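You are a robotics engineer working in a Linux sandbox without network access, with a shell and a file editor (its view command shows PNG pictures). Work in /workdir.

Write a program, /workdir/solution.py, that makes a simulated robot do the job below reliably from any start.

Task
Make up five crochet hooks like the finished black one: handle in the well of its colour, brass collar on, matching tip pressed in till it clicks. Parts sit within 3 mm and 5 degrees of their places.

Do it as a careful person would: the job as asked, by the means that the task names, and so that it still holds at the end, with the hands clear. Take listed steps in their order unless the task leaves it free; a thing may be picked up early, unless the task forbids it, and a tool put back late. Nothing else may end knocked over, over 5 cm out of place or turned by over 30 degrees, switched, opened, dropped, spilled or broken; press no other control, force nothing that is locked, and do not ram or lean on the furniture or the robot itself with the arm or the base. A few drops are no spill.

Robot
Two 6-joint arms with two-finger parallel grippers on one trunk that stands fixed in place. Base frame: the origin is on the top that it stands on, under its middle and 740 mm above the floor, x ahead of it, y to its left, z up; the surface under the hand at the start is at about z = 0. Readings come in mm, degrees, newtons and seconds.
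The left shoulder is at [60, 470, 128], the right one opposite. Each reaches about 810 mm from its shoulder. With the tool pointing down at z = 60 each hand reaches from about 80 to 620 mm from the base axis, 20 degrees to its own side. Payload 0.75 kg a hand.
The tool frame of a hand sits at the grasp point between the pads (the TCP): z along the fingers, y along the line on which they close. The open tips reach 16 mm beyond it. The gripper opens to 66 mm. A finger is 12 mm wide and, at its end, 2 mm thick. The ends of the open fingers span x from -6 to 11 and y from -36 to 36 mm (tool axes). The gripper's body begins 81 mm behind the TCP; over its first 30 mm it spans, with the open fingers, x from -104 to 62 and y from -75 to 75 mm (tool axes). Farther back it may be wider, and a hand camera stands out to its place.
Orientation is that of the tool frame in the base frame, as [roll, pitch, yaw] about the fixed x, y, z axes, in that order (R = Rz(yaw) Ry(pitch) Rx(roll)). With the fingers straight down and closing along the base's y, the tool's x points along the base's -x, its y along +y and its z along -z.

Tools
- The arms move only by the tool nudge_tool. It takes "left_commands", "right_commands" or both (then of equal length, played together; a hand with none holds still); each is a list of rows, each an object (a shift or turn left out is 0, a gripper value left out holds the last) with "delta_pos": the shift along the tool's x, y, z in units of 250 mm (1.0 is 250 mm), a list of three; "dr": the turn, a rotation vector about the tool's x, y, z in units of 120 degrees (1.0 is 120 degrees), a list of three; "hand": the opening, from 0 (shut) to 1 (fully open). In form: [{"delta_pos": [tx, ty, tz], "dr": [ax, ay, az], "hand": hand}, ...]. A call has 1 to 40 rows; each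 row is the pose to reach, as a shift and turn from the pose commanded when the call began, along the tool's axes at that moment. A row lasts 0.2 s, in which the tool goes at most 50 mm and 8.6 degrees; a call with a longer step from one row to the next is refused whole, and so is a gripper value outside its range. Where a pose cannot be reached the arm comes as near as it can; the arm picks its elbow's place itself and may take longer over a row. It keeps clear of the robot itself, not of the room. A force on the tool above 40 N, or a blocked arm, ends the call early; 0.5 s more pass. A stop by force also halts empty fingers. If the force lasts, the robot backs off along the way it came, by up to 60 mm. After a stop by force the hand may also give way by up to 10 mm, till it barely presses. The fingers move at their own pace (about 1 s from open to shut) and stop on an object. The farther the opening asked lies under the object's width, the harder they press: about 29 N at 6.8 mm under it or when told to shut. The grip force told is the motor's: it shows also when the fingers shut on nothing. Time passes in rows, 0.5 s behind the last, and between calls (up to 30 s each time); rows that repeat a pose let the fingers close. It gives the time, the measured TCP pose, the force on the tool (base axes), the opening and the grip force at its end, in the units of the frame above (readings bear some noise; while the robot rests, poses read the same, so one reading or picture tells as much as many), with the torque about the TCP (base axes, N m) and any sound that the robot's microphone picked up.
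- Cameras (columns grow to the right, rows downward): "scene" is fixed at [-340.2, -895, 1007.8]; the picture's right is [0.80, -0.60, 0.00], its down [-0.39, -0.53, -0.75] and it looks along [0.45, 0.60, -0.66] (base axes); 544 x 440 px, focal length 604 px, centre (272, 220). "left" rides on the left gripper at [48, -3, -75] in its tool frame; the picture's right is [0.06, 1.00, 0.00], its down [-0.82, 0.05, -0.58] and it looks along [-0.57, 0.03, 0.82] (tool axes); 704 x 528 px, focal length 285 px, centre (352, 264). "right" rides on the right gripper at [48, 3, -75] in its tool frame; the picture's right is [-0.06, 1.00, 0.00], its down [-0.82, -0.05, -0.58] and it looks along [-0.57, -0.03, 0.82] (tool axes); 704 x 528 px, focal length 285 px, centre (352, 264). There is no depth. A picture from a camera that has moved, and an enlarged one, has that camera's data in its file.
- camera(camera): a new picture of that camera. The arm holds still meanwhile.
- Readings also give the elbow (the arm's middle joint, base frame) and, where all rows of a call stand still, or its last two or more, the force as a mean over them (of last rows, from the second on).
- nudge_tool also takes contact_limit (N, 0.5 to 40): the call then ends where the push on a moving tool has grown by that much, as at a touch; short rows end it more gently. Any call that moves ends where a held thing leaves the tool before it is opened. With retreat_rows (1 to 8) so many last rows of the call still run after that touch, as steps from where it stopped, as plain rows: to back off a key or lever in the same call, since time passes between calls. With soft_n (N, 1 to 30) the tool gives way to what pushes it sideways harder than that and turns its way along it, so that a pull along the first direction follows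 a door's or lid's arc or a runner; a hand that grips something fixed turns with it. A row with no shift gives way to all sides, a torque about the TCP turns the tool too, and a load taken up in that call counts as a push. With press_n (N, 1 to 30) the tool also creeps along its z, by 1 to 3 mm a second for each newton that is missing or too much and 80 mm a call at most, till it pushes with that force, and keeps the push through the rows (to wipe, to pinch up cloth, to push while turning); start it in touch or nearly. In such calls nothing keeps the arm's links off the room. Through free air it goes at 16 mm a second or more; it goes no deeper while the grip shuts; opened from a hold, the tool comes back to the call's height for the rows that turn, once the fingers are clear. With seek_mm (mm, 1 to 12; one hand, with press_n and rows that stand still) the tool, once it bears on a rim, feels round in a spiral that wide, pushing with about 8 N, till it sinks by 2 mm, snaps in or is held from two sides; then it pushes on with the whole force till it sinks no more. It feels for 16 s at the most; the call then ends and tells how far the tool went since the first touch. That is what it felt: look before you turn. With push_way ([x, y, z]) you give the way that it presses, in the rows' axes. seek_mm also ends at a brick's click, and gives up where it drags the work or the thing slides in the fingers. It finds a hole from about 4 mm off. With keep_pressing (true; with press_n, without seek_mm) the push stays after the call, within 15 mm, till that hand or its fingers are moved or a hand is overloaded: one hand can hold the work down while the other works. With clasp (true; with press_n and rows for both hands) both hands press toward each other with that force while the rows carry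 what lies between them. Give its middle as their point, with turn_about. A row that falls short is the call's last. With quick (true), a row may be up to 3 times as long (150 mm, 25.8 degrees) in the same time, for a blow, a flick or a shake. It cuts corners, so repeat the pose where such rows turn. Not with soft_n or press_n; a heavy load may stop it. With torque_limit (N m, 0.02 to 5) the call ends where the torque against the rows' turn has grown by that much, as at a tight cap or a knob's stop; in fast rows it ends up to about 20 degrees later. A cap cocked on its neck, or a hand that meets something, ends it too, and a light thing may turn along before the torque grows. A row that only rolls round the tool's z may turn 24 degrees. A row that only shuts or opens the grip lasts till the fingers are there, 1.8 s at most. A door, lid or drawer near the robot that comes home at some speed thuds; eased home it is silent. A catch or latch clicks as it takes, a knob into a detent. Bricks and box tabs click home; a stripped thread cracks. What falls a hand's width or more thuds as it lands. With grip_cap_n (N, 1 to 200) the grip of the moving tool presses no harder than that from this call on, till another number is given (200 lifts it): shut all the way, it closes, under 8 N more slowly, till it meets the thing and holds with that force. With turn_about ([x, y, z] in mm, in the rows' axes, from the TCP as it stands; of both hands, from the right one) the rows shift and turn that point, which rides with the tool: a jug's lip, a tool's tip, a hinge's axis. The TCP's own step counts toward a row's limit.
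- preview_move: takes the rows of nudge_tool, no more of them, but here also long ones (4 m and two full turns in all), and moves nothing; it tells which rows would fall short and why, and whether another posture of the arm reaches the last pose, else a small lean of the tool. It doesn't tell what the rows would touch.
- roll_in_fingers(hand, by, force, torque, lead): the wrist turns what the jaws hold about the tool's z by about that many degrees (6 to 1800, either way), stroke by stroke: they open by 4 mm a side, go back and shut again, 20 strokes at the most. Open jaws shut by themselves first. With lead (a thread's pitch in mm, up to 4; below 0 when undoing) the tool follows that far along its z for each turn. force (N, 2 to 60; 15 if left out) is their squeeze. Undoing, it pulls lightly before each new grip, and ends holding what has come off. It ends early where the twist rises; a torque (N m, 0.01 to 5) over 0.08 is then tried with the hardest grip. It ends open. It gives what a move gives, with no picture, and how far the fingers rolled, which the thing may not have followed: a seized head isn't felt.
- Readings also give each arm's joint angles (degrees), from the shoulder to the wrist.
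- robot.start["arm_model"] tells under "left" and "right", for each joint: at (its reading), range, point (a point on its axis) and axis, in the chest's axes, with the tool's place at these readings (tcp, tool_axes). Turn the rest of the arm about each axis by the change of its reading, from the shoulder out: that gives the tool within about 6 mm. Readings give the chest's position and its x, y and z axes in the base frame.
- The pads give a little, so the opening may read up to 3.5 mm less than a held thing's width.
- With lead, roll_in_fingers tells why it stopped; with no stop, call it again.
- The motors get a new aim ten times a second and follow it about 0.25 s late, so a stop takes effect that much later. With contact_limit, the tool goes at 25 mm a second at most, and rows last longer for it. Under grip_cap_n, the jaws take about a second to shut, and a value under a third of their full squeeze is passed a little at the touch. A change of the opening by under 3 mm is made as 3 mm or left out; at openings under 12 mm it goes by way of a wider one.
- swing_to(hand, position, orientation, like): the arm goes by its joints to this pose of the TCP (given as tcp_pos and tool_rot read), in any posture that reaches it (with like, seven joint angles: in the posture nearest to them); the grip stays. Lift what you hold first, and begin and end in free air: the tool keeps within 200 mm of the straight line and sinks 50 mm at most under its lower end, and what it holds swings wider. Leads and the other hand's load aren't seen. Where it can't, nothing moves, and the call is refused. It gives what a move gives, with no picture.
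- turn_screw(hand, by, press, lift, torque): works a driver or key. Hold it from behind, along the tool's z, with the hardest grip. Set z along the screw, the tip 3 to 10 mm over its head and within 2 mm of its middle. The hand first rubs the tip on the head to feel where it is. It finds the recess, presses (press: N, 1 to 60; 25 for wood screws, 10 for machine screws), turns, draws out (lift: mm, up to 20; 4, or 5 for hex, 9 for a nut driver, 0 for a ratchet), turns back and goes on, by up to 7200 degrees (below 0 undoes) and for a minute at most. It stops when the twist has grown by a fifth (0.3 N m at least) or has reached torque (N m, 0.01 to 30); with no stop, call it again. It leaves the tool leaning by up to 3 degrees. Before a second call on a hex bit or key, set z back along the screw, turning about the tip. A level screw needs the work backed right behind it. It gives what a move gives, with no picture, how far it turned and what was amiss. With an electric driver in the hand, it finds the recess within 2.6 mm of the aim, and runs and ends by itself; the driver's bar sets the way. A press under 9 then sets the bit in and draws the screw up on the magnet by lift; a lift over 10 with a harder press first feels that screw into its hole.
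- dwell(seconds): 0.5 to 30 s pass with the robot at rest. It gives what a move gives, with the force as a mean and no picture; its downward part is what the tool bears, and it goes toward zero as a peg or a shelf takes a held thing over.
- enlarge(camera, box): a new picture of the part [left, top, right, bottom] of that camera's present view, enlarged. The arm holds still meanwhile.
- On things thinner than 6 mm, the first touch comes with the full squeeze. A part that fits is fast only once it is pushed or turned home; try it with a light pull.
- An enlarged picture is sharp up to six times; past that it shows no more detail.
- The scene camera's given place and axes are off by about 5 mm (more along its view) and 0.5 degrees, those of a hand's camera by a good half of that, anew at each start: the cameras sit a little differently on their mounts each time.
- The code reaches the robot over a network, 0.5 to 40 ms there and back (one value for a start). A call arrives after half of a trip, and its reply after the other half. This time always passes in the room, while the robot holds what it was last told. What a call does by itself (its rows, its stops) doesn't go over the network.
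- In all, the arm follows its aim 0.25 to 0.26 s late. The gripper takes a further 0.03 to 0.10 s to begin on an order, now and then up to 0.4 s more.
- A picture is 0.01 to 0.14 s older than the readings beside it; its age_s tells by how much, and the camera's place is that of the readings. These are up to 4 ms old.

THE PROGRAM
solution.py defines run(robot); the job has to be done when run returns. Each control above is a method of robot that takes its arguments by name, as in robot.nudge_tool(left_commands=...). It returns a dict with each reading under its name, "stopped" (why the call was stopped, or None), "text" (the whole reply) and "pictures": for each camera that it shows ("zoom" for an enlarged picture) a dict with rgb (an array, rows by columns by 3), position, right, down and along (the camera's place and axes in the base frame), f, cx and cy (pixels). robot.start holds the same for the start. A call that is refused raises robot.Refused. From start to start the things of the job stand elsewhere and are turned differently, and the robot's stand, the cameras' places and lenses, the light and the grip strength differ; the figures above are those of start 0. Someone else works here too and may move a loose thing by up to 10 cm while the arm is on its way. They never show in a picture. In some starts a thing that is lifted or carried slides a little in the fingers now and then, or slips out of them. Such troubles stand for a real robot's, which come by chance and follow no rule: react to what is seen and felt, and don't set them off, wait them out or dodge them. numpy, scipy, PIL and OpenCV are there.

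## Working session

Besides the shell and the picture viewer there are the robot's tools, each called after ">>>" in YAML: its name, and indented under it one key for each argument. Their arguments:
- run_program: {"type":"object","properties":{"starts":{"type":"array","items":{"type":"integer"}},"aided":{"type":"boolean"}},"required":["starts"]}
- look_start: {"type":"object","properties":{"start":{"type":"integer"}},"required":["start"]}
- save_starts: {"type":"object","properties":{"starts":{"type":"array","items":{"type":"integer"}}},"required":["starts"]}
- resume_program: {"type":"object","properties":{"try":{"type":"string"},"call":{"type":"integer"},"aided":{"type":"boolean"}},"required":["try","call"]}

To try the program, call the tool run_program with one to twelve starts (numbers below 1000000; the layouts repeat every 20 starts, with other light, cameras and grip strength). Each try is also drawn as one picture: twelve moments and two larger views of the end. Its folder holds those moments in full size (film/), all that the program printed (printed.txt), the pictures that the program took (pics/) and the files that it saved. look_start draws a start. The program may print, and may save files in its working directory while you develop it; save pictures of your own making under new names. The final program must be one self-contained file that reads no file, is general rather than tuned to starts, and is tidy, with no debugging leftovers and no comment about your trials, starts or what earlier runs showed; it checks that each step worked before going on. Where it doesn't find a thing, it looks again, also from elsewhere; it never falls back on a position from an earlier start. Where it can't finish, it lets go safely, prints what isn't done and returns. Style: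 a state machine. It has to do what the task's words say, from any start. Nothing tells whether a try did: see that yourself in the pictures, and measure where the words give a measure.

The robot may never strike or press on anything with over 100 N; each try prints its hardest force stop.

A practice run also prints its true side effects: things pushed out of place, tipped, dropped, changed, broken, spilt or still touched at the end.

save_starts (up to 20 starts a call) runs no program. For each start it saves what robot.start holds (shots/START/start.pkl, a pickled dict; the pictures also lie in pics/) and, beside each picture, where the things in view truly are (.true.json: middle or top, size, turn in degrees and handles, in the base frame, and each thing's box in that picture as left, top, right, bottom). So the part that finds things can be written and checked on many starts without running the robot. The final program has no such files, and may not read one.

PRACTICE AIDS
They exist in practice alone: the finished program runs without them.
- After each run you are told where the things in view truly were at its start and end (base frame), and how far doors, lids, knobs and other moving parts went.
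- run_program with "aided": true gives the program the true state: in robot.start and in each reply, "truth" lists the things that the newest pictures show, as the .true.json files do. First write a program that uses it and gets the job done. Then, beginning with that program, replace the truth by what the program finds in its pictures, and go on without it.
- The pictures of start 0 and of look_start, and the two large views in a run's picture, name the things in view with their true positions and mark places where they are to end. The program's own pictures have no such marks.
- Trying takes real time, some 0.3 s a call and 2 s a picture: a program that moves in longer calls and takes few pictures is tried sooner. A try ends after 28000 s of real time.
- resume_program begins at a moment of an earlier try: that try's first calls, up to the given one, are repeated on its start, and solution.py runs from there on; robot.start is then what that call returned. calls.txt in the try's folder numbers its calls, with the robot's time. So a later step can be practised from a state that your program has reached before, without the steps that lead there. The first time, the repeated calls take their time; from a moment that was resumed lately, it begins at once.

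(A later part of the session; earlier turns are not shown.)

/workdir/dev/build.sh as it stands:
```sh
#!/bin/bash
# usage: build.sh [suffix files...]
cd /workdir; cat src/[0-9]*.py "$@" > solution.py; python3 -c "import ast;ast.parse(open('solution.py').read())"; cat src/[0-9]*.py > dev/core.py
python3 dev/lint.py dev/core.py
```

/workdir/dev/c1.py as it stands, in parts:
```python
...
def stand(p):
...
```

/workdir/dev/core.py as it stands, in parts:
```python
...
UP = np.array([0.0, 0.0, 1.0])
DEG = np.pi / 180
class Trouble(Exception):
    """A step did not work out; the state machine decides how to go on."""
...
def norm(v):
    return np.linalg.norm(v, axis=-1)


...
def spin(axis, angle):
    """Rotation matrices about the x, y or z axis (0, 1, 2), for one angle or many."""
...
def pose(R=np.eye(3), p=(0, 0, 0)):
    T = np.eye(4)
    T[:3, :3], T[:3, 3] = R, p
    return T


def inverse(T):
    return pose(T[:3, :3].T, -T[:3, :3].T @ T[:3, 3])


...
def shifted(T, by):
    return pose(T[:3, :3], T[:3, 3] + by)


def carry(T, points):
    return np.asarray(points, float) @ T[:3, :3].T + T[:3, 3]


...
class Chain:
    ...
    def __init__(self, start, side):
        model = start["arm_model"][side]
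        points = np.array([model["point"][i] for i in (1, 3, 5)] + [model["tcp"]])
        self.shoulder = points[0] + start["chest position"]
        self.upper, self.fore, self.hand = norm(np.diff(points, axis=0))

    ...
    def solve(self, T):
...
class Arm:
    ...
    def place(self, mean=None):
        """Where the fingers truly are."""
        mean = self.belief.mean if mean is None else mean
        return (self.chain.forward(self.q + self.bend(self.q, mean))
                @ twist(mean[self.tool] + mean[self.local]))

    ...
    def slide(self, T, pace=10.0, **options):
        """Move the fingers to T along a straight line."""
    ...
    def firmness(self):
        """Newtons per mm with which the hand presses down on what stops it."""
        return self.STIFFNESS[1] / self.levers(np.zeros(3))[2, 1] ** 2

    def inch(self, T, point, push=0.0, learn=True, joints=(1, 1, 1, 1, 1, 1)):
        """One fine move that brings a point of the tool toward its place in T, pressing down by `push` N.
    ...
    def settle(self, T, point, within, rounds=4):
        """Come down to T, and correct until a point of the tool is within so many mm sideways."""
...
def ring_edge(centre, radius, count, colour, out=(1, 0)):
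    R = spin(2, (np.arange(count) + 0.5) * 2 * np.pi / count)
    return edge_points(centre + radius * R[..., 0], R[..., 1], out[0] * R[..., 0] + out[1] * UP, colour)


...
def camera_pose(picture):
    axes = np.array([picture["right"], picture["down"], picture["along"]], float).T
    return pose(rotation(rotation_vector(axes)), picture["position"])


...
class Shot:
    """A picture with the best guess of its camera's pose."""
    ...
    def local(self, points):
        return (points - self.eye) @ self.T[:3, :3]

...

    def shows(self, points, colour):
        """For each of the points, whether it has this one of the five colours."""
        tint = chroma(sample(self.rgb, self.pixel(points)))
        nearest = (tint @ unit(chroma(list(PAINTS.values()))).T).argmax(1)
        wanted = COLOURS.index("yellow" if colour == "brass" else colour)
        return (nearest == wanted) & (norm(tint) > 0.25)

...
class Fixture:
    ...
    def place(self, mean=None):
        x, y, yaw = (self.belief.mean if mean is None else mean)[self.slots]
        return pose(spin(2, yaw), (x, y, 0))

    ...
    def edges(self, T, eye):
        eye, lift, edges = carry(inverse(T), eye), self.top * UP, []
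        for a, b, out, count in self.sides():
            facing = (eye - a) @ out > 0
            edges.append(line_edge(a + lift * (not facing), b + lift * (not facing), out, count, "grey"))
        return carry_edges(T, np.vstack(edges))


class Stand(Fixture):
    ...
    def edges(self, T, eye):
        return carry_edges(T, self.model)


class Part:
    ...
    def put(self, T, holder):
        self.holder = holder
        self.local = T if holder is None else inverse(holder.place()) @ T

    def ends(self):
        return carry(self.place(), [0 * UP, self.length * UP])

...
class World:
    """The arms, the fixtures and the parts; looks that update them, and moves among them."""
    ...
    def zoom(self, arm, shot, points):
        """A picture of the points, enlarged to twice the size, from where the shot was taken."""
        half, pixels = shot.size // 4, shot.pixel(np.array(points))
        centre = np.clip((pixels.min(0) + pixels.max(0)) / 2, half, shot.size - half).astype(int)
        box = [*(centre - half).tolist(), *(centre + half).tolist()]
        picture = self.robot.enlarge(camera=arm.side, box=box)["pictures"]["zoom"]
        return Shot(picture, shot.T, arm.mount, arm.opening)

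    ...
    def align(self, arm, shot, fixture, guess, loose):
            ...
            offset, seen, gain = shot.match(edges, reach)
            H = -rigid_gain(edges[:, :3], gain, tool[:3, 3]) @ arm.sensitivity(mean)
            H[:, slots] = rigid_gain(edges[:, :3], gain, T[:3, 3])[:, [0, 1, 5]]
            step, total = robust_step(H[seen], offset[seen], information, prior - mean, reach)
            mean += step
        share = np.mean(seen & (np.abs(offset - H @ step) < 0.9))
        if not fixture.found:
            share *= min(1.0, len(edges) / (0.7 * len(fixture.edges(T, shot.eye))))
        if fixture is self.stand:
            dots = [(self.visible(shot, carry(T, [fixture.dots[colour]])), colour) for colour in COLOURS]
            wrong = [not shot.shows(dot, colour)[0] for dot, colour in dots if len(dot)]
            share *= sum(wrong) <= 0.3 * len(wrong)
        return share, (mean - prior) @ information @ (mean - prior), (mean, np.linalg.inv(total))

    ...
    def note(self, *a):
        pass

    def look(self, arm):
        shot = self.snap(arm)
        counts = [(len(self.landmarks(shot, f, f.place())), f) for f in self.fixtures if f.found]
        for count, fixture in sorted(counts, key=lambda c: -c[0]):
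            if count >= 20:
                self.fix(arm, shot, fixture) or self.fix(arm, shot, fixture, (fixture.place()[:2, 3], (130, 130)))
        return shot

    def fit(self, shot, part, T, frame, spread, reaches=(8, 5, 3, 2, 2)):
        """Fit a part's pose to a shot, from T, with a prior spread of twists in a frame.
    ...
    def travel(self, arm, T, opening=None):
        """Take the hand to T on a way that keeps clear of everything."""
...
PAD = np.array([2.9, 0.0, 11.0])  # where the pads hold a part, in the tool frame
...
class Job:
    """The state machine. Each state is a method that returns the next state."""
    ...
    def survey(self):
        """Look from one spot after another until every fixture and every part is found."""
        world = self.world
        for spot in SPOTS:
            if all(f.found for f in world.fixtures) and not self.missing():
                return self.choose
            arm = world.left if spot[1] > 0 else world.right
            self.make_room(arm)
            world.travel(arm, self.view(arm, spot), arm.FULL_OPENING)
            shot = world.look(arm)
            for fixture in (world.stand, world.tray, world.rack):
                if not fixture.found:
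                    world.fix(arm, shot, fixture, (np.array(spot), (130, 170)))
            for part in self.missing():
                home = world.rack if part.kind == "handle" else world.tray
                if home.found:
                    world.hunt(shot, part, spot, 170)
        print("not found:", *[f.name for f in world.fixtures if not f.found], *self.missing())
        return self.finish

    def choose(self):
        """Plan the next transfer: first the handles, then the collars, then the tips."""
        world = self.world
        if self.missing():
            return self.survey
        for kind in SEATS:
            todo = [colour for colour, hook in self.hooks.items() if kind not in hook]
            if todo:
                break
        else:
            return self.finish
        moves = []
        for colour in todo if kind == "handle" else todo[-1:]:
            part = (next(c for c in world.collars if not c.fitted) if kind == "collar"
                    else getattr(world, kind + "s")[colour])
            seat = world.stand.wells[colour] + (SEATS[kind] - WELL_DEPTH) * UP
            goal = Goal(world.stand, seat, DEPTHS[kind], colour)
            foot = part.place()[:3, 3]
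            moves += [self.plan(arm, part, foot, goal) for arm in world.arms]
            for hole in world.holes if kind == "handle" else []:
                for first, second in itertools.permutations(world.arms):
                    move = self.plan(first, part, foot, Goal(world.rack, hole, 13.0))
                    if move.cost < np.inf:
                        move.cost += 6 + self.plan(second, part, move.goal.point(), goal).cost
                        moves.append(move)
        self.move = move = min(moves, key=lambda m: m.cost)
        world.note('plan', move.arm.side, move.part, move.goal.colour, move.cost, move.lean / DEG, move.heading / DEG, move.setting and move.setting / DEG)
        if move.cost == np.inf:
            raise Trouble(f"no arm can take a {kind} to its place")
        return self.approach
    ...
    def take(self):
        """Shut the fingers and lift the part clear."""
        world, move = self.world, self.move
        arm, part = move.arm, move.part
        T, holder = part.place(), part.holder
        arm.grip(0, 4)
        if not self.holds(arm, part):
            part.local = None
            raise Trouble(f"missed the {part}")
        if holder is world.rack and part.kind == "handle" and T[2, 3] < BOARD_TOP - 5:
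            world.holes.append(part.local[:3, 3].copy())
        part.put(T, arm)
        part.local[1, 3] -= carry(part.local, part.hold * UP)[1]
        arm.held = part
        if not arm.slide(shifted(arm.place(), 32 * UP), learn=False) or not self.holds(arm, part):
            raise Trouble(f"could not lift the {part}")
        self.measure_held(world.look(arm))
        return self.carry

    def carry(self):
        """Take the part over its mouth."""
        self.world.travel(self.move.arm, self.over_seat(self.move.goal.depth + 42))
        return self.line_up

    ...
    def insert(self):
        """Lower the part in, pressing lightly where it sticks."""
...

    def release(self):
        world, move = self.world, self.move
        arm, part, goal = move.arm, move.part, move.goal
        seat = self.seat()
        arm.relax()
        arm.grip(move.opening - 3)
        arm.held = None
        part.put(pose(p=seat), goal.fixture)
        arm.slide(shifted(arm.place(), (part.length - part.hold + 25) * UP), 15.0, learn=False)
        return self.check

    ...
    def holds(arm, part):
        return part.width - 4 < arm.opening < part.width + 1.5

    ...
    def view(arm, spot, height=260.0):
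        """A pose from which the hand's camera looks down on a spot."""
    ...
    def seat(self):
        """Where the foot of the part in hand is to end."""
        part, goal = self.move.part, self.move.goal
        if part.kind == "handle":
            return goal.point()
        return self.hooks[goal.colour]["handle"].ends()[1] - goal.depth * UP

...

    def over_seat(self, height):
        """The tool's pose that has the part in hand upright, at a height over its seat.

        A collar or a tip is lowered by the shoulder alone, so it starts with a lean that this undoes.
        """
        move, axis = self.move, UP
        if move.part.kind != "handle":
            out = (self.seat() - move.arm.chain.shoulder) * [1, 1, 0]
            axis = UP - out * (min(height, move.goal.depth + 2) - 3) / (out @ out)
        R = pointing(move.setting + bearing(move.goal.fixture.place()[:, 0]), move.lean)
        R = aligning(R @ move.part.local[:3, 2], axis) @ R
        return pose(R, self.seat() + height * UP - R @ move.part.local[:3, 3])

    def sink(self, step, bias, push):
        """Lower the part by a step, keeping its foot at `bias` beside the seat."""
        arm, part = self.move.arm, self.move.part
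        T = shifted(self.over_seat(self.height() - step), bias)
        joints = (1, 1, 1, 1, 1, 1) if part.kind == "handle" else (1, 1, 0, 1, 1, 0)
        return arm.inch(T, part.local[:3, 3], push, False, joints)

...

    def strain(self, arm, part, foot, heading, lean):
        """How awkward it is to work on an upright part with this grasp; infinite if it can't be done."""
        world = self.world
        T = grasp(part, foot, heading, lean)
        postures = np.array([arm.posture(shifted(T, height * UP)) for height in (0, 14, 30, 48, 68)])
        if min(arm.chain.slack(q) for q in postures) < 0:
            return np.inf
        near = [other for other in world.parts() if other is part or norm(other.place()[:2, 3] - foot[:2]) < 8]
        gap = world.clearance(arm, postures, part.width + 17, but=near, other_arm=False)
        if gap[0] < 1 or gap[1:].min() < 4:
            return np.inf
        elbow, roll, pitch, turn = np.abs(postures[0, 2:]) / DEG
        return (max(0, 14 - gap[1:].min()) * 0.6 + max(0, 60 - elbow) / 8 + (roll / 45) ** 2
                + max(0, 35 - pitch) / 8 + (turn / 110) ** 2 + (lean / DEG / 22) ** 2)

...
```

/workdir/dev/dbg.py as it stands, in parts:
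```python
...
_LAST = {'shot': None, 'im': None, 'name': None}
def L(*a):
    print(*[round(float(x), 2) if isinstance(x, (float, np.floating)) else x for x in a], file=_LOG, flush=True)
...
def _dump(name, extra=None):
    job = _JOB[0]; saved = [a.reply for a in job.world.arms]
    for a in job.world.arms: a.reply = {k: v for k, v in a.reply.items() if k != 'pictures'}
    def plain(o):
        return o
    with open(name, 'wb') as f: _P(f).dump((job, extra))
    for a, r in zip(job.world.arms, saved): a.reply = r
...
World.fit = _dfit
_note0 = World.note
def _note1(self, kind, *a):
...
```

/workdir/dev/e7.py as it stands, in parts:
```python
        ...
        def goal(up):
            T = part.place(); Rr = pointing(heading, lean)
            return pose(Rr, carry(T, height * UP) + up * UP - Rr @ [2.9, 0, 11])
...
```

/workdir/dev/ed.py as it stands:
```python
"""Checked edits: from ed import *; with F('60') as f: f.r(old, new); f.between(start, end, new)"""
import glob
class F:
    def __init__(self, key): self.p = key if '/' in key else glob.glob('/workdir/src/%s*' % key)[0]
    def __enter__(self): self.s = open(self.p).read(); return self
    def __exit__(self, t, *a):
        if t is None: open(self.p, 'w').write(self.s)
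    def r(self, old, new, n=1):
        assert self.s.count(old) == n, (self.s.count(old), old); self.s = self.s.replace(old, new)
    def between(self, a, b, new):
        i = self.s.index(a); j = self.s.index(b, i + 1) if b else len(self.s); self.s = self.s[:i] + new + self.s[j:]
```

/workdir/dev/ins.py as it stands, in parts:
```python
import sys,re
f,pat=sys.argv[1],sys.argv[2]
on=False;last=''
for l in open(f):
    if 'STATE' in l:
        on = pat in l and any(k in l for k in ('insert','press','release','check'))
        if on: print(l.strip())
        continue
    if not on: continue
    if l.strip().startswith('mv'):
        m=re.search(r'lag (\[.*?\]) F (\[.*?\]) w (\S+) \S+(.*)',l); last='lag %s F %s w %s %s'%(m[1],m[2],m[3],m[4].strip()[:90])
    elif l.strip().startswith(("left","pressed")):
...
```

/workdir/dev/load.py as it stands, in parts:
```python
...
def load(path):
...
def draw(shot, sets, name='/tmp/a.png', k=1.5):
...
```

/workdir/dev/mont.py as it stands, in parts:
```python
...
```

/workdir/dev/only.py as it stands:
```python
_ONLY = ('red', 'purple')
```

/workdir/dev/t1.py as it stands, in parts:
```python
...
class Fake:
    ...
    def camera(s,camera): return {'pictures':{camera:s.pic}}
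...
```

```bash
cd /workdir; R=runs/021_start4; sed -n '/STATE line_up (.right., .purple tip/,/STATE insert/p' $R/log.txt | cut -c1-150; ls $R/pics | grep png | grep "^18[3-9]"; python3 dev/mont.py 3 0.8 $R/v0180.jpg:250,50,800,790 $R/v0183.jpg:250,50,800,790 $R/v0213.jpg:250,50,800,790
```

```text
   STATE line_up ('right', 'purple tip') call 178
   fix right stand False 0.0 1.43 [ 286.31 -198.25   -0.16]
   fix right stand True 0.0 0.5 [ 286.31 -198.25   -0.16]
   fix right stand False 0.0 1.43 [ 288.81 -198.75   -0.16]
   fix right stand True 0.0 0.5 [ 288.81 -198.75   -0.16]
   fix right stand False 0.0 1.43 [ 288.81 -200.75   -0.14]
   fix right stand True 0.0 0.5 [ 288.81 -200.75   -0.14]
   fit v0180.jpg purple tip share 0.82 28 bias 0.05 [-0.22  0.1   0.  ] [-0.23 -0.27 -0.  ]
   held purple tip [ 2.63 -0.03  9.89] [ 0.01 -0.   -1.  ]
   fit v0180.jpg purple handle share 0.93 29 bias 0.18 [ 0.57 -0.34  0.05] [ 0.54  0.26 -0.  ]
    mv r t 254.2 n 5 at [ 358.17 -198.28  173.35] lag [-0.29  0.24 -0.12  0.41  0.31 -0.48] F [1.4 0.1 5.9] w 8.6 27.4   
   fix right stand False 1.0 2.07 [ 286.31 -198.25   -0.16]
   fit v0183.jpg purple tip share 0.79 24 bias -0.03 [-0.29 -0.1   0.3 ] [0.13 0.09 0.  ]
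   held purple tip [ 2.33 -0.13 10.19] [ 0.01 -0.   -1.  ]
   fit v0183.jpg purple handle share 1.0 23 bias -0.01 [ 0.01 -0.01 -0.02] [ 0.09 -0.36 -0.  ]
    mv r t 256.7 n 9 at [ 358.71 -197.9   157.  ] lag [-0.17  0.25  0.27  0.07 -0.13 -0.29] F [-5.3 -6.4 -1.1] w 8.6 28.0   
    mv r t 258.0 n 4 at [ 357.03 -197.31  160.01] lag [-0.17  2.07  0.32  0.04 -0.02  0.05] F [10.8  7.8  0.3] w 8.6 28.0   
   fix right stand False 1.0 0.79 [ 286.53 -198.23   -0.16]
    mv r t 259.5 n 4 at [ 356.73 -196.69  154.66] lag [-0.15  2.04  0.06  0.21  0.18  0.11] F [11.1 10.1  2.6] w 8.6 27.5   
    mv r t 260.8 n 4 at [ 357.34 -197.28  153.88] lag [-0.12  2.03  0.22  0.12 -0.05  0.08] F [9.7 8.4 0. ] w 8.6 28.1   
   STATE insert ('right', 'purple tip') call 188
```

View /tmp/a.png

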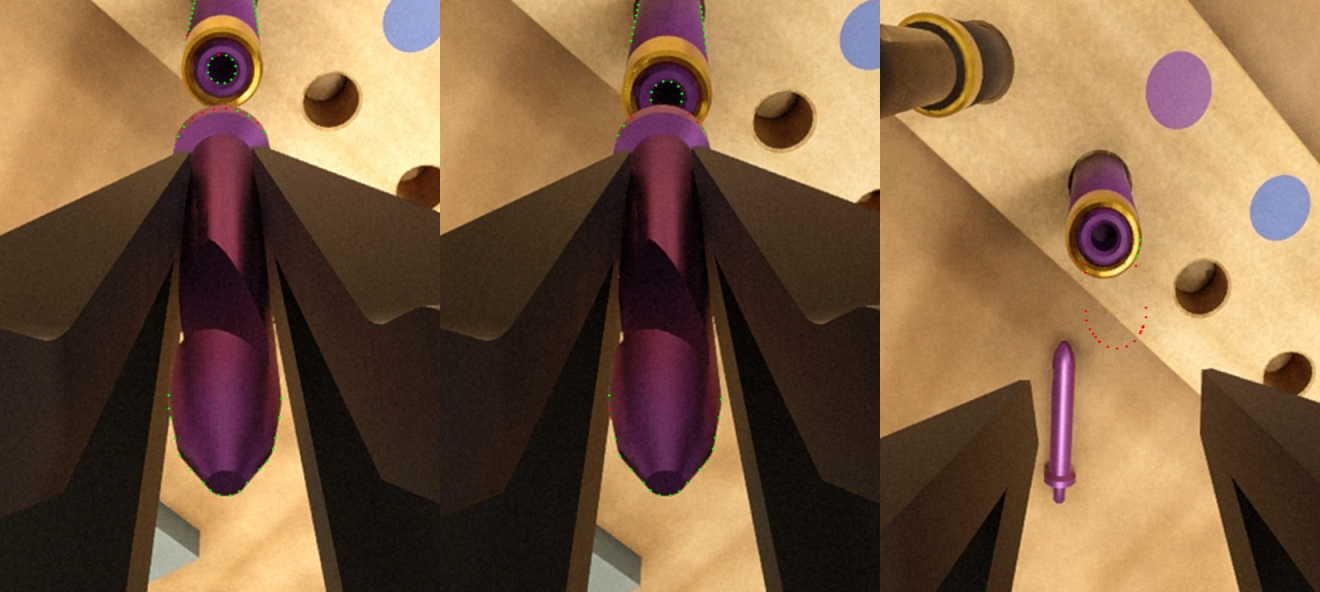

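```bash
cd /workdir; R=runs/021_start4; python3 - <<'EOF'
import sys; sys.path.insert(0,'dev')
from load import *
M=pickle.load(open('runs/021_start4/moves.pkl','rb'))
for m in M:
    if 254<m['t']<266: print(m['t'],'want',(m['via'][-1]-m['q0'])/DEG,'got',(m['q1']-m['q0'])/DEG,'cmd',(m['c1']-m['c0'])/DEG,'q',(m['q1']/DEG).round())
EOF
ls $R/pics | grep png | tr '\n' ' ' | grep -o "17[0-9]_[a-z]*.png\|18[0-9]_[a-z]*.png" | tr '\n' ' '; python3 dev/mont.py 3 2.2 $R/v0176.jpg:430,130,630,290 $R/v0180.jpg:430,90,630,250 $R/v0183.jpg:430,90,630,250
```

```text
254.2 want [ 0.49  0.14  3.37 -0.39 -4.09  0.58] got [ 0.28  0.18  3.21 -0.14 -3.87  0.25] cmd [ 0.13  2.13  3.38 -0.41 -4.    0.55] q [ 42.  20.  79.   1.  80. -86.]
256.7 want [0.27 1.84 0.   0.   0.   0.78] got [ 0.27  1.86  0.53 -0.38 -0.56  0.79] cmd [-0.13  1.97  0.    0.    0.    0.33] q [ 42.  21.  79.   0.  80. -85.]
258.0 want [ 0.23 -0.38  0.    0.    0.    0.  ] got [ 0.24 -0.46  0.05 -0.02  0.11  0.34] cmd [ 0.23 -2.28  0.    0.    0.    0.  ] q [ 42.  21.  79.   0.  80. -85.]
259.5 want [ 0.25  0.    1.08  0.   -1.58  0.  ] got [ 0.27 -0.11  1.17  0.12 -1.6   0.33] cmd [-0.02  0.    1.36  0.   -1.68  0.  ] q [ 42.  21.  80.   1.  79. -85.]
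260.8 want [ 0.    0.    0.   -0.15  0.   -0.58] got [ 0.03 -0.01  0.16 -0.31 -0.23 -0.51] cmd [ 0.    0.    0.   -0.22  0.   -0.48] q [ 42.  21.  81.   0.  78. -85.]
262.3 want [0.   0.94 0.   0.   0.   0.  ] got [-0.03  0.26  0.09 -0.29 -0.13 -0.07] cmd [ 0.    2.76  0.   -0.    0.    0.  ] q [ 42.  21.  81.   0.  78. -85.]
263.8 want [0.   0.94 0.   0.45 0.   0.  ] got [ 0.02  0.04 -0.03  0.2  -0.02  0.08] cmd [-0.    0.25  0.    0.25  0.    0.  ] q [ 42.  21.  81.   0.  78. -85.]
265.1 want [0.   0.25 0.   0.21 0.   0.  ] got [ 0.01  0.02 -0.02  0.1  -0.   -0.01] cmd [ 0.   -0.4   0.22 -0.03  0.   -0.  ] q [ 42.  21.  81.   0.  78. -85.]
170_right.png 171_zoom.png 173_right.png 
```

View /tmp/a.png

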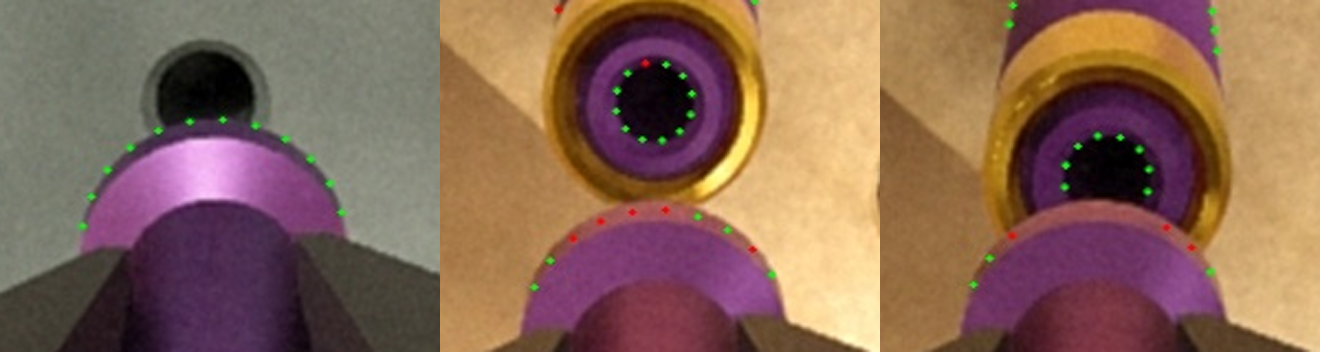

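```bash
cd /workdir; R=runs/021_start4; ls $R/pics | grep png | tail -32 | tr '\n' ' '; sed -n 180,190p $R/calls.txt | tr '\n' ';'
```

```text
190_right.png 191_zoom.png 193_right.png 194_zoom.png 196_right.png 197_zoom.png 199_right.png 200_zoom.png 205_right.png 206_zoom.png 209_right.png 210_zoom.png 213_right.png 214_zoom.png 217_right.png 245_right.png 246_zoom.png 250_right.png 251_zoom.png 253_right.png 254_zoom.png 256_right.png 257_zoom.png 261_right.png 262_zoom.png 266_right.png 267_zoom.png 269_right.png 270_zoom.png 272_right.png 291_right.png 292_zoom.png 180 252.5 s enlarge;181 254.2 s nudge_tool;182 254.2 s camera;183 254.3 s enlarge;184 256.7 s nudge_tool;185 258.0 s nudge_tool;186 258.0 s camera;187 259.5 s nudge_tool;188 260.8 s nudge_tool;189 262.3 s nudge_tool;190 263.8 s nudge_tool;
```

```bash
cd /workdir; python3 - <<'EOF'
import sys,json; sys.path.insert(0,'dev')
from load import *
job,_=load('runs/021_start4/j0188.pkl'); w=job.world; a=w.right
j=json.load(open('runs/021_start4/pics/217_right.json')); print({k:v for k,v in j.items() if k in('f','cx','cy','position')}, list(j))
pic=dict(j); pic['rgb']=cv2.imread('runs/021_start4/pics/217_right.png')[:,:,::-1]
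a.q=a.chain.solve(camera_pose(pic)@inverse(a.read_mount)); shot=Shot(pic,a.place()@a.mount,a.mount,a.opening)
h=w.handles['purple']; t=w.tips['purple']
print('off',t.place()[:3,3]-job.seat(),'handle top in stand',carry(inverse(w.stand.place()),h.ends()), w.stand.wells['purple'], 'tool y',a.place()[:3,1])
ring=lambda T,z,r:carry(T,ring_edge(z*UP,r,40,'red')[:,:3])
im=draw(shot,[(ring(h.place(),101.2,9),(0,255,0)),(ring(h.place(),101,3.1),(255,255,0)),(ring(t.place(),11.5,7.5),(0,0,255)),(w.stand.edges(w.stand.place(),shot.eye),(255,0,0))],None,8)
cv2.imwrite('/tmp/a.png',im[100*8:200*8,290*8:420*8])
EOF
```

```text
{'position': [386.0, -238.7, 235.3], 'f': 285.3, 'cx': 352.0, 'cy': 264.0} ['position', 'right', 'down', 'along', 'f', 'cx', 'cy', 'age_s']
off [ 0.48 -2.02 19.21] handle top in stand [[ 72.43  11.73  11.  ]
 [ 71.81  11.47 113.  ]] [72.  11.9 39. ] tool y [-0.82 -0.58 -0.  ]
```

View /tmp/a.png

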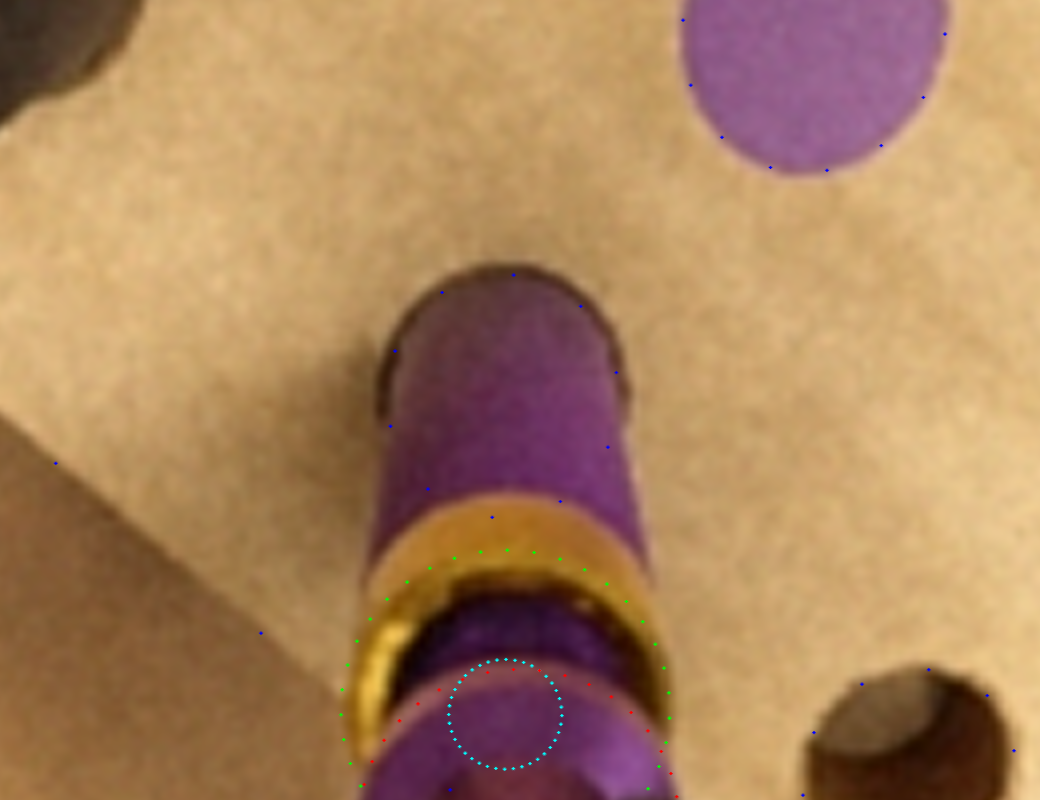

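```bash
cd /workdir/dev; python3 - <<'EOF'
from ed import *
with F('30') as f:
    f.r('def shows(self, points, colour):','def shows(self, points, colour, strength=0.25):')
    f.r('(norm(tint) > 0.25)','(norm(tint) > strength)')
with F('50') as f:
    f.r('''        if fixture is self.stand:
            dots''','''        if fixture is self.stand and loose:
            dots''')
    f.r("shot.shows(dot, colour)[0]","shot.shows(dot, colour, 0.05)[0]")
with F('60') as f:
    f.r('''        self.measure_held(world.look(arm))
        return self.carry''','''        self.measure_held(world.look(arm), fresh=True)
        return self.carry''')
    f.between('        world.look(arm)\n        arm.settle(self.over_seat(goal.depth + 2)','    def release(self):','''        world.look(arm)
        return self.enter

    def enter(self):
        """Step down into the mouth. A part that lands on the rim is lifted and aimed anew."""
        move = self.move
        arm, part, depth = move.arm, move.part, move.goal.depth
        aside = 0.3 * np.sqrt(max(move.tries - 1, 0)) * spin(2, 2.4 * move.tries)[:, 0]
        arm.settle(shifted(self.over_seat(depth + 2), aside), part.local[:3, 3], 0.55, 7)
        stalls = 0
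        for _ in range(6):
            height = self.height()
            self.world.note('left', part.place()[:3, 3] - self.seat(), 'enter', part.place()[:2, 2] / DEG)
            if height < depth - 3:
                return self.insert
            step = min(np.clip(10 / arm.firmness(), 2.5, 6.5), height - depth + 5)
            if stalls == 2 or not self.sink(step, aside):
                break
            stalls += height - self.height() < 0.55 * step
        move.tries += 1
        if move.tries > 14:
            raise Trouble(f"the {part} does not go in")
        again = move.tries % 3 > 0
        arm.slide(shifted(arm.place(), (depth + (7 if again else 30) - self.height()) * UP), learn=False)
        return self.enter if again else self.line_up

    def insert(self):
        """Lower the part to its seat, or a tip to its catch, pressing lightly where it sticks."""
        arm, part = self.move.arm, self.move.part
        rest = 4.3 if part.kind == "tip" else 0.4
        push, aside = 0.0, self.aside()
        for _ in range(20):
            height = self.height()
            if height < rest + 1 or push > 13:
                break
            step = min(height - rest, 2.0 if push else np.clip(14 / arm.firmness(), 3.0, 7.0))
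            if not self.sink(step, aside, push):
                break
            self.world.note('left', part.place()[:3, 3] - self.seat(), push, part.place()[:2, 2] / DEG)
            push = push + 3 if height - self.height() < 0.3 * step else max(push - 3, 0)
        return self.press if part.kind == "tip" else self.release

    def press(self):
        """Push the tip straight down, harder and harder, until it snaps in."""
        arm, part = self.move.arm, self.move.part
        aside = self.aside()
        for push in (8, 12, 15, 18, 21, 24, 27, 27):
            if self.snapped() or self.height() < -10 or not self.sink(1.0, aside, push):
                break
            self.world.note('pressed', push, part.place()[:3, 3] - self.seat(), part.place()[:2, 2] / DEG, arm.heard)
        return self.release

''')
    f.r('''        arm.held = part
''','''        arm.held = part
        arm.heard.clear()
''')
    f.r('''    def over_seat(self, height):''','''    def aside(self):
        return (self.move.part.place()[:3, 3] - self.seat()) * [1, 1, 0]

    def snapped(self):
        return any("snap" in sound or "click" in sound for sound in self.move.arm.heard)

    def over_seat(self, height):''')
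    f.between('    def sink(self','    def strain(','''    def sink(self, step, aside, push=0.0):
        """Lower the part by a step, keeping its foot so far aside from the seat."""
        arm, part = self.move.arm, self.move.part
        T = shifted(self.over_seat(self.height() - step), aside)
        joints = (1, 1, 1, 1, 1, 1) if part.kind == "handle" else (1, 1, 0, 1, 1, 0)
        return arm.inch(T, part.local[:3, 3], push, False, joints)

    def measure_held(self, shot, fresh=False):
        """Measure how the part sits between the pads. Returns the enlarged shot."""
        world, arm, part = self.world, self.move.arm, self.move.part
        if not self.holds(arm, part):
            raise Trouble(f"lost the {part}")
        close = world.zoom(arm, shot, [part.ends()[0] - 30 * UP, part.ends()[1]])
        pads = arm.place() @ pose(p=PAD)
        turn = {"handle": 0.08, "collar": 0.03, "tip": 0.04}[part.kind]
        spread = np.array([2, 0.5, 2, 0.01, turn, 0.01])
        if fresh or world.fit(close, part, part.place(), pads, spread / 100, (3,))[1] < 0.6:
            T, share, _ = world.fit(close, part, part.place(), pads, spread, (20, 12, 7, 4, 3))
            if share > 0.5:
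                part.put(T, arm)
        world.note('held', part, carry(part.local, part.hold * UP), part.local[:3, 2])
        return close

''')
with F('/workdir/dev/ins.py') as f:
    f.r("('insert',","('enter','insert',")
with F('/workdir/dev/dbg.py') as f:
    f.r('''_note0 = World.note''','''_look = World.look
def _dlook(self, arm):
    shot = _look(self, arm); _LAST['dumped'] = shot
    _dump('s%04d.pkl' % shot.call, dict(T=shot.T, focal=shot.focal, centre=shot.centre, fingers=shot.fingers, png=cv2.imencode('.png', shot.rgb.astype('uint8'))[1], part=None, state=_LAST.get('state')))
    return shot
World.look = _dlook
_note0 = World.note''')
EOF
cat > sum.py <<'EOF'
import sys,re,glob
# one line per transfer: tries, calls, outcome
for d in sorted(glob.glob('/workdir/runs/%s_start*' % sys.argv[1])):
    out=[]; cur=None
    for l in open(d+'/log.txt'):
        m=re.search(r"STATE (\w+) \('(\w)\w+', '(\w)\w+ (\w)\w+'\) call (\d+)",l)
        if m:
            if m[1]=='approach': cur=[m[2]+':'+m[3]+m[4].upper(),0,'']; out.append(cur)
            if cur and m[1]=='enter': cur[1]+=1
        elif cur and "heard: snap" in l and 's' not in cur[2]: cur[2]+='s'
        elif cur and "heard: thud" in l and '!' not in cur[2]: cur[2]+='!'
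        elif 'TROUBLE' in l: out.append(['<'+l.split('TROUBLE')[1].strip()[:60]+'>',1,''])
        elif cur and l.strip().startswith('check'):
            m=re.search(r'\[(.*)\]',l)
            if not m: cur[2]+='?'
            elif abs(float(m[1].split()[2]))>2.5: cur[2]+='(%+.0f)'%float(m[1].split()[2])
    print(d.split('_')[-1],' '.join(a+('x%d'%b if b!=1 else '')+c for a,b,c in out))
EOF
cd ..; dev/build.sh dev/dbg.py dev/only.py
```

```text
unused: force
```

>>> run_program:
  starts: [4]
  aided: true

```text
start 4: the program ran to its end; ended at 371 s after 278 calls; force stops 0; side effects: none; picture: runs/022_start4/film.png
truly, at the start (base frame, mm): hook stand middle [287.0, -200.0, 20.0], turned -10.0 degrees; hook handle middle [367.0, 151.0, 57.0], turned -108.0 degrees; brass collar middle [271.0, -365.0, 25.0], turned -95.0 degrees; hook handle middle [291.0, 208.0, 57.0], turned -108.0 degrees; brass collar middle [266.0, -413.0, 25.0], turned -95.0 degrees; hook handle middle [253.0, 94.0, 57.0], turned -108.0 degrees; brass collar middle [262.0, -460.0, 25.0], turned -95.0 degrees; brass collar middle [257.0, -508.0, 25.0], turned -95.0 degrees; hook handle middle [272.0, 151.0, 57.0], turned -108.0 degrees; brass collar middle [253.0, -556.0, 25.0], turned -95.0 degrees; hook tip middle [326.0, -467.0, 46.0], turned -95.0 degrees; hook tip middle [378.0, -507.0, 46.0], turned -95.0 degrees; hook tip middle [320.0, -536.0, 46.0], turned -95.0 degrees; hook tip middle [333.0, -397.0, 46.0], turned -95.0 degrees; hook tip middle [384.0, -437.0, 46.0], turned -95.0 degrees; hook tip board middle [316.0, -466.0, 10.0], turned -95.0 degrees
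truly, at the end (base frame, mm): hook stand middle [287.0, -200.0, 20.0], turned -10.0 degrees; hook handle middle [171.0, -167.0, 62.0], turned -179.0 degrees; brass collar middle [271.0, -365.0, 25.0], turned -95.0 degrees; hook handle middle [291.0, 208.0, 57.0], turned -108.0 degrees; brass collar middle [266.0, -413.0, 25.0], turned -95.0 degrees; hook handle middle [253.0, 94.0, 57.0], turned -108.0 degrees; brass collar middle [171.0, -167.0, 107.0], turned -31.0 degrees; hook handle middle [348.0, 94.0, 57.0], turned -108.0 degrees; brass collar middle [257.0, -508.0, 25.0], turned -95.0 degrees; hook handle middle [360.0, -200.0, 62.0], turned -133.0 degrees; brass collar middle [360.0, -201.0, 107.0], turned -43.0 degrees; hook tip middle [171.0, -167.0, 140.0], turned -11.0 degrees; hook tip middle [378.0, -507.0, 46.0], turned -95.0 degrees; hook tip middle [320.0, -536.0, 46.0], turned -95.0 degrees; hook tip middle [333.0, -397.0, 46.0], turned -95.0 degrees; hook tip board middle [316.0, -466.0, 10.0], turned -95.0 degrees
```

```bash
cd /workdir; python3 dev/sum.py 022; python3 dev/ins.py runs/022_start4/log.txt " tip" | cut -c1-150; dev/build.sh dev/dbg.py
```

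```text
start4 l:rHx3 r:pH r:bC r:bCx4 r:pTs r:rTs
STATE enter ('right', 'purple tip') call 218
   left [-0.51  0.22 13.37] enter [-0.66 -0.69]                   lag [-0.06 -0.01  0.2   0.12  0.03 -0.27] F [-1.  -0.5  4.2] w 8.6 
   left [-0.44 -0.12  8.59] enter [-0.32 -0.22]                   lag [-0.03 -0.13  0.31  0.   -0.12 -0.13] F [-3.5 -3.5  2.7] w 8.6 
   left [-0.54 -0.12  8.39] enter [-0.32 -0.21]                   lag [-0.02 -0.2   0.36  0.   -0.16 -0.22] F [-2.4 -1.9  4.3] w 8.6 
STATE insert ('right', 'purple tip') call 221
   left [-0.01  0.12  7.2 ] 0.0 [-0.36 -0.12]                     lag [ 0.01 -0.32  0.35 -0.09 -0.29 -0.07] F [-4.3 -4.3  4.9] w 8.6 
   left [-0.94  0.06  5.48] 3.0 [0.1  0.08]                       lag [-0.01 -0.17  0.05  0.07 -0.04 -0.13] F [-5.4 -3.5  4.6] w 8.6 
   left [-0.94  0.16  5.48] 0.0 [0.1  0.08]                       lag [ 0.   -0.06  0.25  0.08 -0.04 -0.12] F [-5.4 -5.8  1.4] w 8.6 
   left [-0.68  0.39  5.18] 3.0 [0.01 0.04]                       lag [ 0.02 -0.32  0.08  0.04 -0.17 -0.09] F [2.9 2.6 9.8] w 8.6 
STATE press ('right', 'purple tip') call 225
   pressed 8 [-0.84 -0.14  4.08] [0.11 0.08] []                   lag [-0.04 -0.69 -0.11  0.06 -0.27 -0.16] F [ 0.6  0.7 11.5] w 8.6 
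   pressed 12 [-1.83 -0.55  3.07] [0.38 0.2 ] []                  lag [-0.04 -0.95 -0.31  0.15 -0.13 -0.19] F [-2.2 -0.2 12.8] w 8.6 
   pressed 15 [-1.    0.21 -0.82] [0.35 0.3 ] ['heard: snap']     lag [ 0.01 -0.91 -0.31  0.05  0.03 -0.12] F [ 2.5  2.3 16.7] w 8.6 ['heard: snap']
STATE release ('right', 'purple tip') call 228
STATE check ('right', 'purple tip') call 231
   check purple tip [ 0.11  0.93 -0.4 ]
STATE enter ('right', 'red tip') call 258
   left [ 0.45  0.11 12.92] enter [-0.31 -1.38]                   lag [-0.21 -0.07  0.16  0.2   0.03 -0.16] F [ 0.  -0.1  4.3] w 4.6 
   left [ 0.06 -0.68  9.4 ] enter [-0.03 -0.79]                   lag [-0.24 -0.29  0.3   0.27  0.02 -0.21] F [ 0.3 -2.7  4.8] w 4.6 
   left [0.34 0.12 8.39] enter [-0.03 -0.79]                      lag [-0.24 -0.43  0.26  0.27  0.18 -0.21] F [ 0.2 -3.6  7.3] w 4.6 
STATE insert ('right', 'red tip') call 264
   left [0.02 0.47 5.69] 0.0 [ 0.12 -0.4 ]                        lag [-0.18 -0.34  0.24  0.29  0.12 -0.16] F [-2.3 -8.2  3.3] w 4.6 
   left [0.02 0.57 5.69] 0 [ 0.12 -0.4 ]                          lag [-0.18 -0.36  0.22  0.29  0.12 -0.15] F [-0.9 -3.   5.6] w 4.6 
   left [0.12 0.77 5.39] 3 [ 0.12 -0.4 ]                          lag [-0.18 -0.53 -0.    0.29  0.1  -0.16] F [-0.7 -2.6  7.7] w 4.6 
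   left [0.2  0.6  4.49] 6 [ 0.14 -0.3 ]                          lag [-0.19 -0.65 -0.15  0.27  0.05 -0.06] F [ 0.4 -2.8 10.8] w 4.6 
STATE press ('right', 'red tip') call 268
   pressed 8 [0.1  0.6  4.28] [ 0.14 -0.3 ] []                    lag [-0.17 -0.83 -0.25  0.27  0.04 -0.05] F [ 0.8 -0.8 14.6] w 4.6 
   pressed 12 [-0.51 -0.13  3.59] [ 0.16 -0.1 ] []                lag [-0.09 -1.08 -0.42  0.22  0.13  0.05] F [ 1.8  1.1 17.5] w 4.6 
   pressed 15 [-0.33  0.01 -0.42] [0.31 0.3 ] ['heard: snap']     lag [-0.12 -0.73 -0.49  0.23  0.25  0.01] F [ 3.5  4.4 18.9] w 4.6 ['heard: snap']
STATE release ('right', 'red tip') call 271
STATE check ('right', 'red tip') call 274
   check red tip [ 0.4   0.52 -1.96]
unused: force
```

```bash
cd /workdir; cat > dev/skip.py <<'EOF'
def _recover(self):
    w = self.world; m = self.move
    if self.troubles > 6: return self.finish
    if m and m.arm.held:
        if self.holds(m.arm, m.part):
            m.arm.slide(shifted(m.arm.place(), 30 * UP), learn=False); return self.carry
        m.arm.held = None; L('LOST', m.part, m.arm.place()[:3, 3])
        m.part.put(pose(p=[900, 900, 0]), None); m.part.fitted = True
        p = m.arm.place()[:2, 3]
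        w.travel(m.arm, self.view(m.arm, p), 66); w.look(m.arm); self.robot.camera(camera='scene')
        self.hooks.pop(m.goal.colour or m.part.colour)
    return self.choose
_recover.__name__ = 'recover'
Job.recover = _recover
EOF
dev/build.sh dev/dbg.py dev/skip.py
```

```text
unused: force
```

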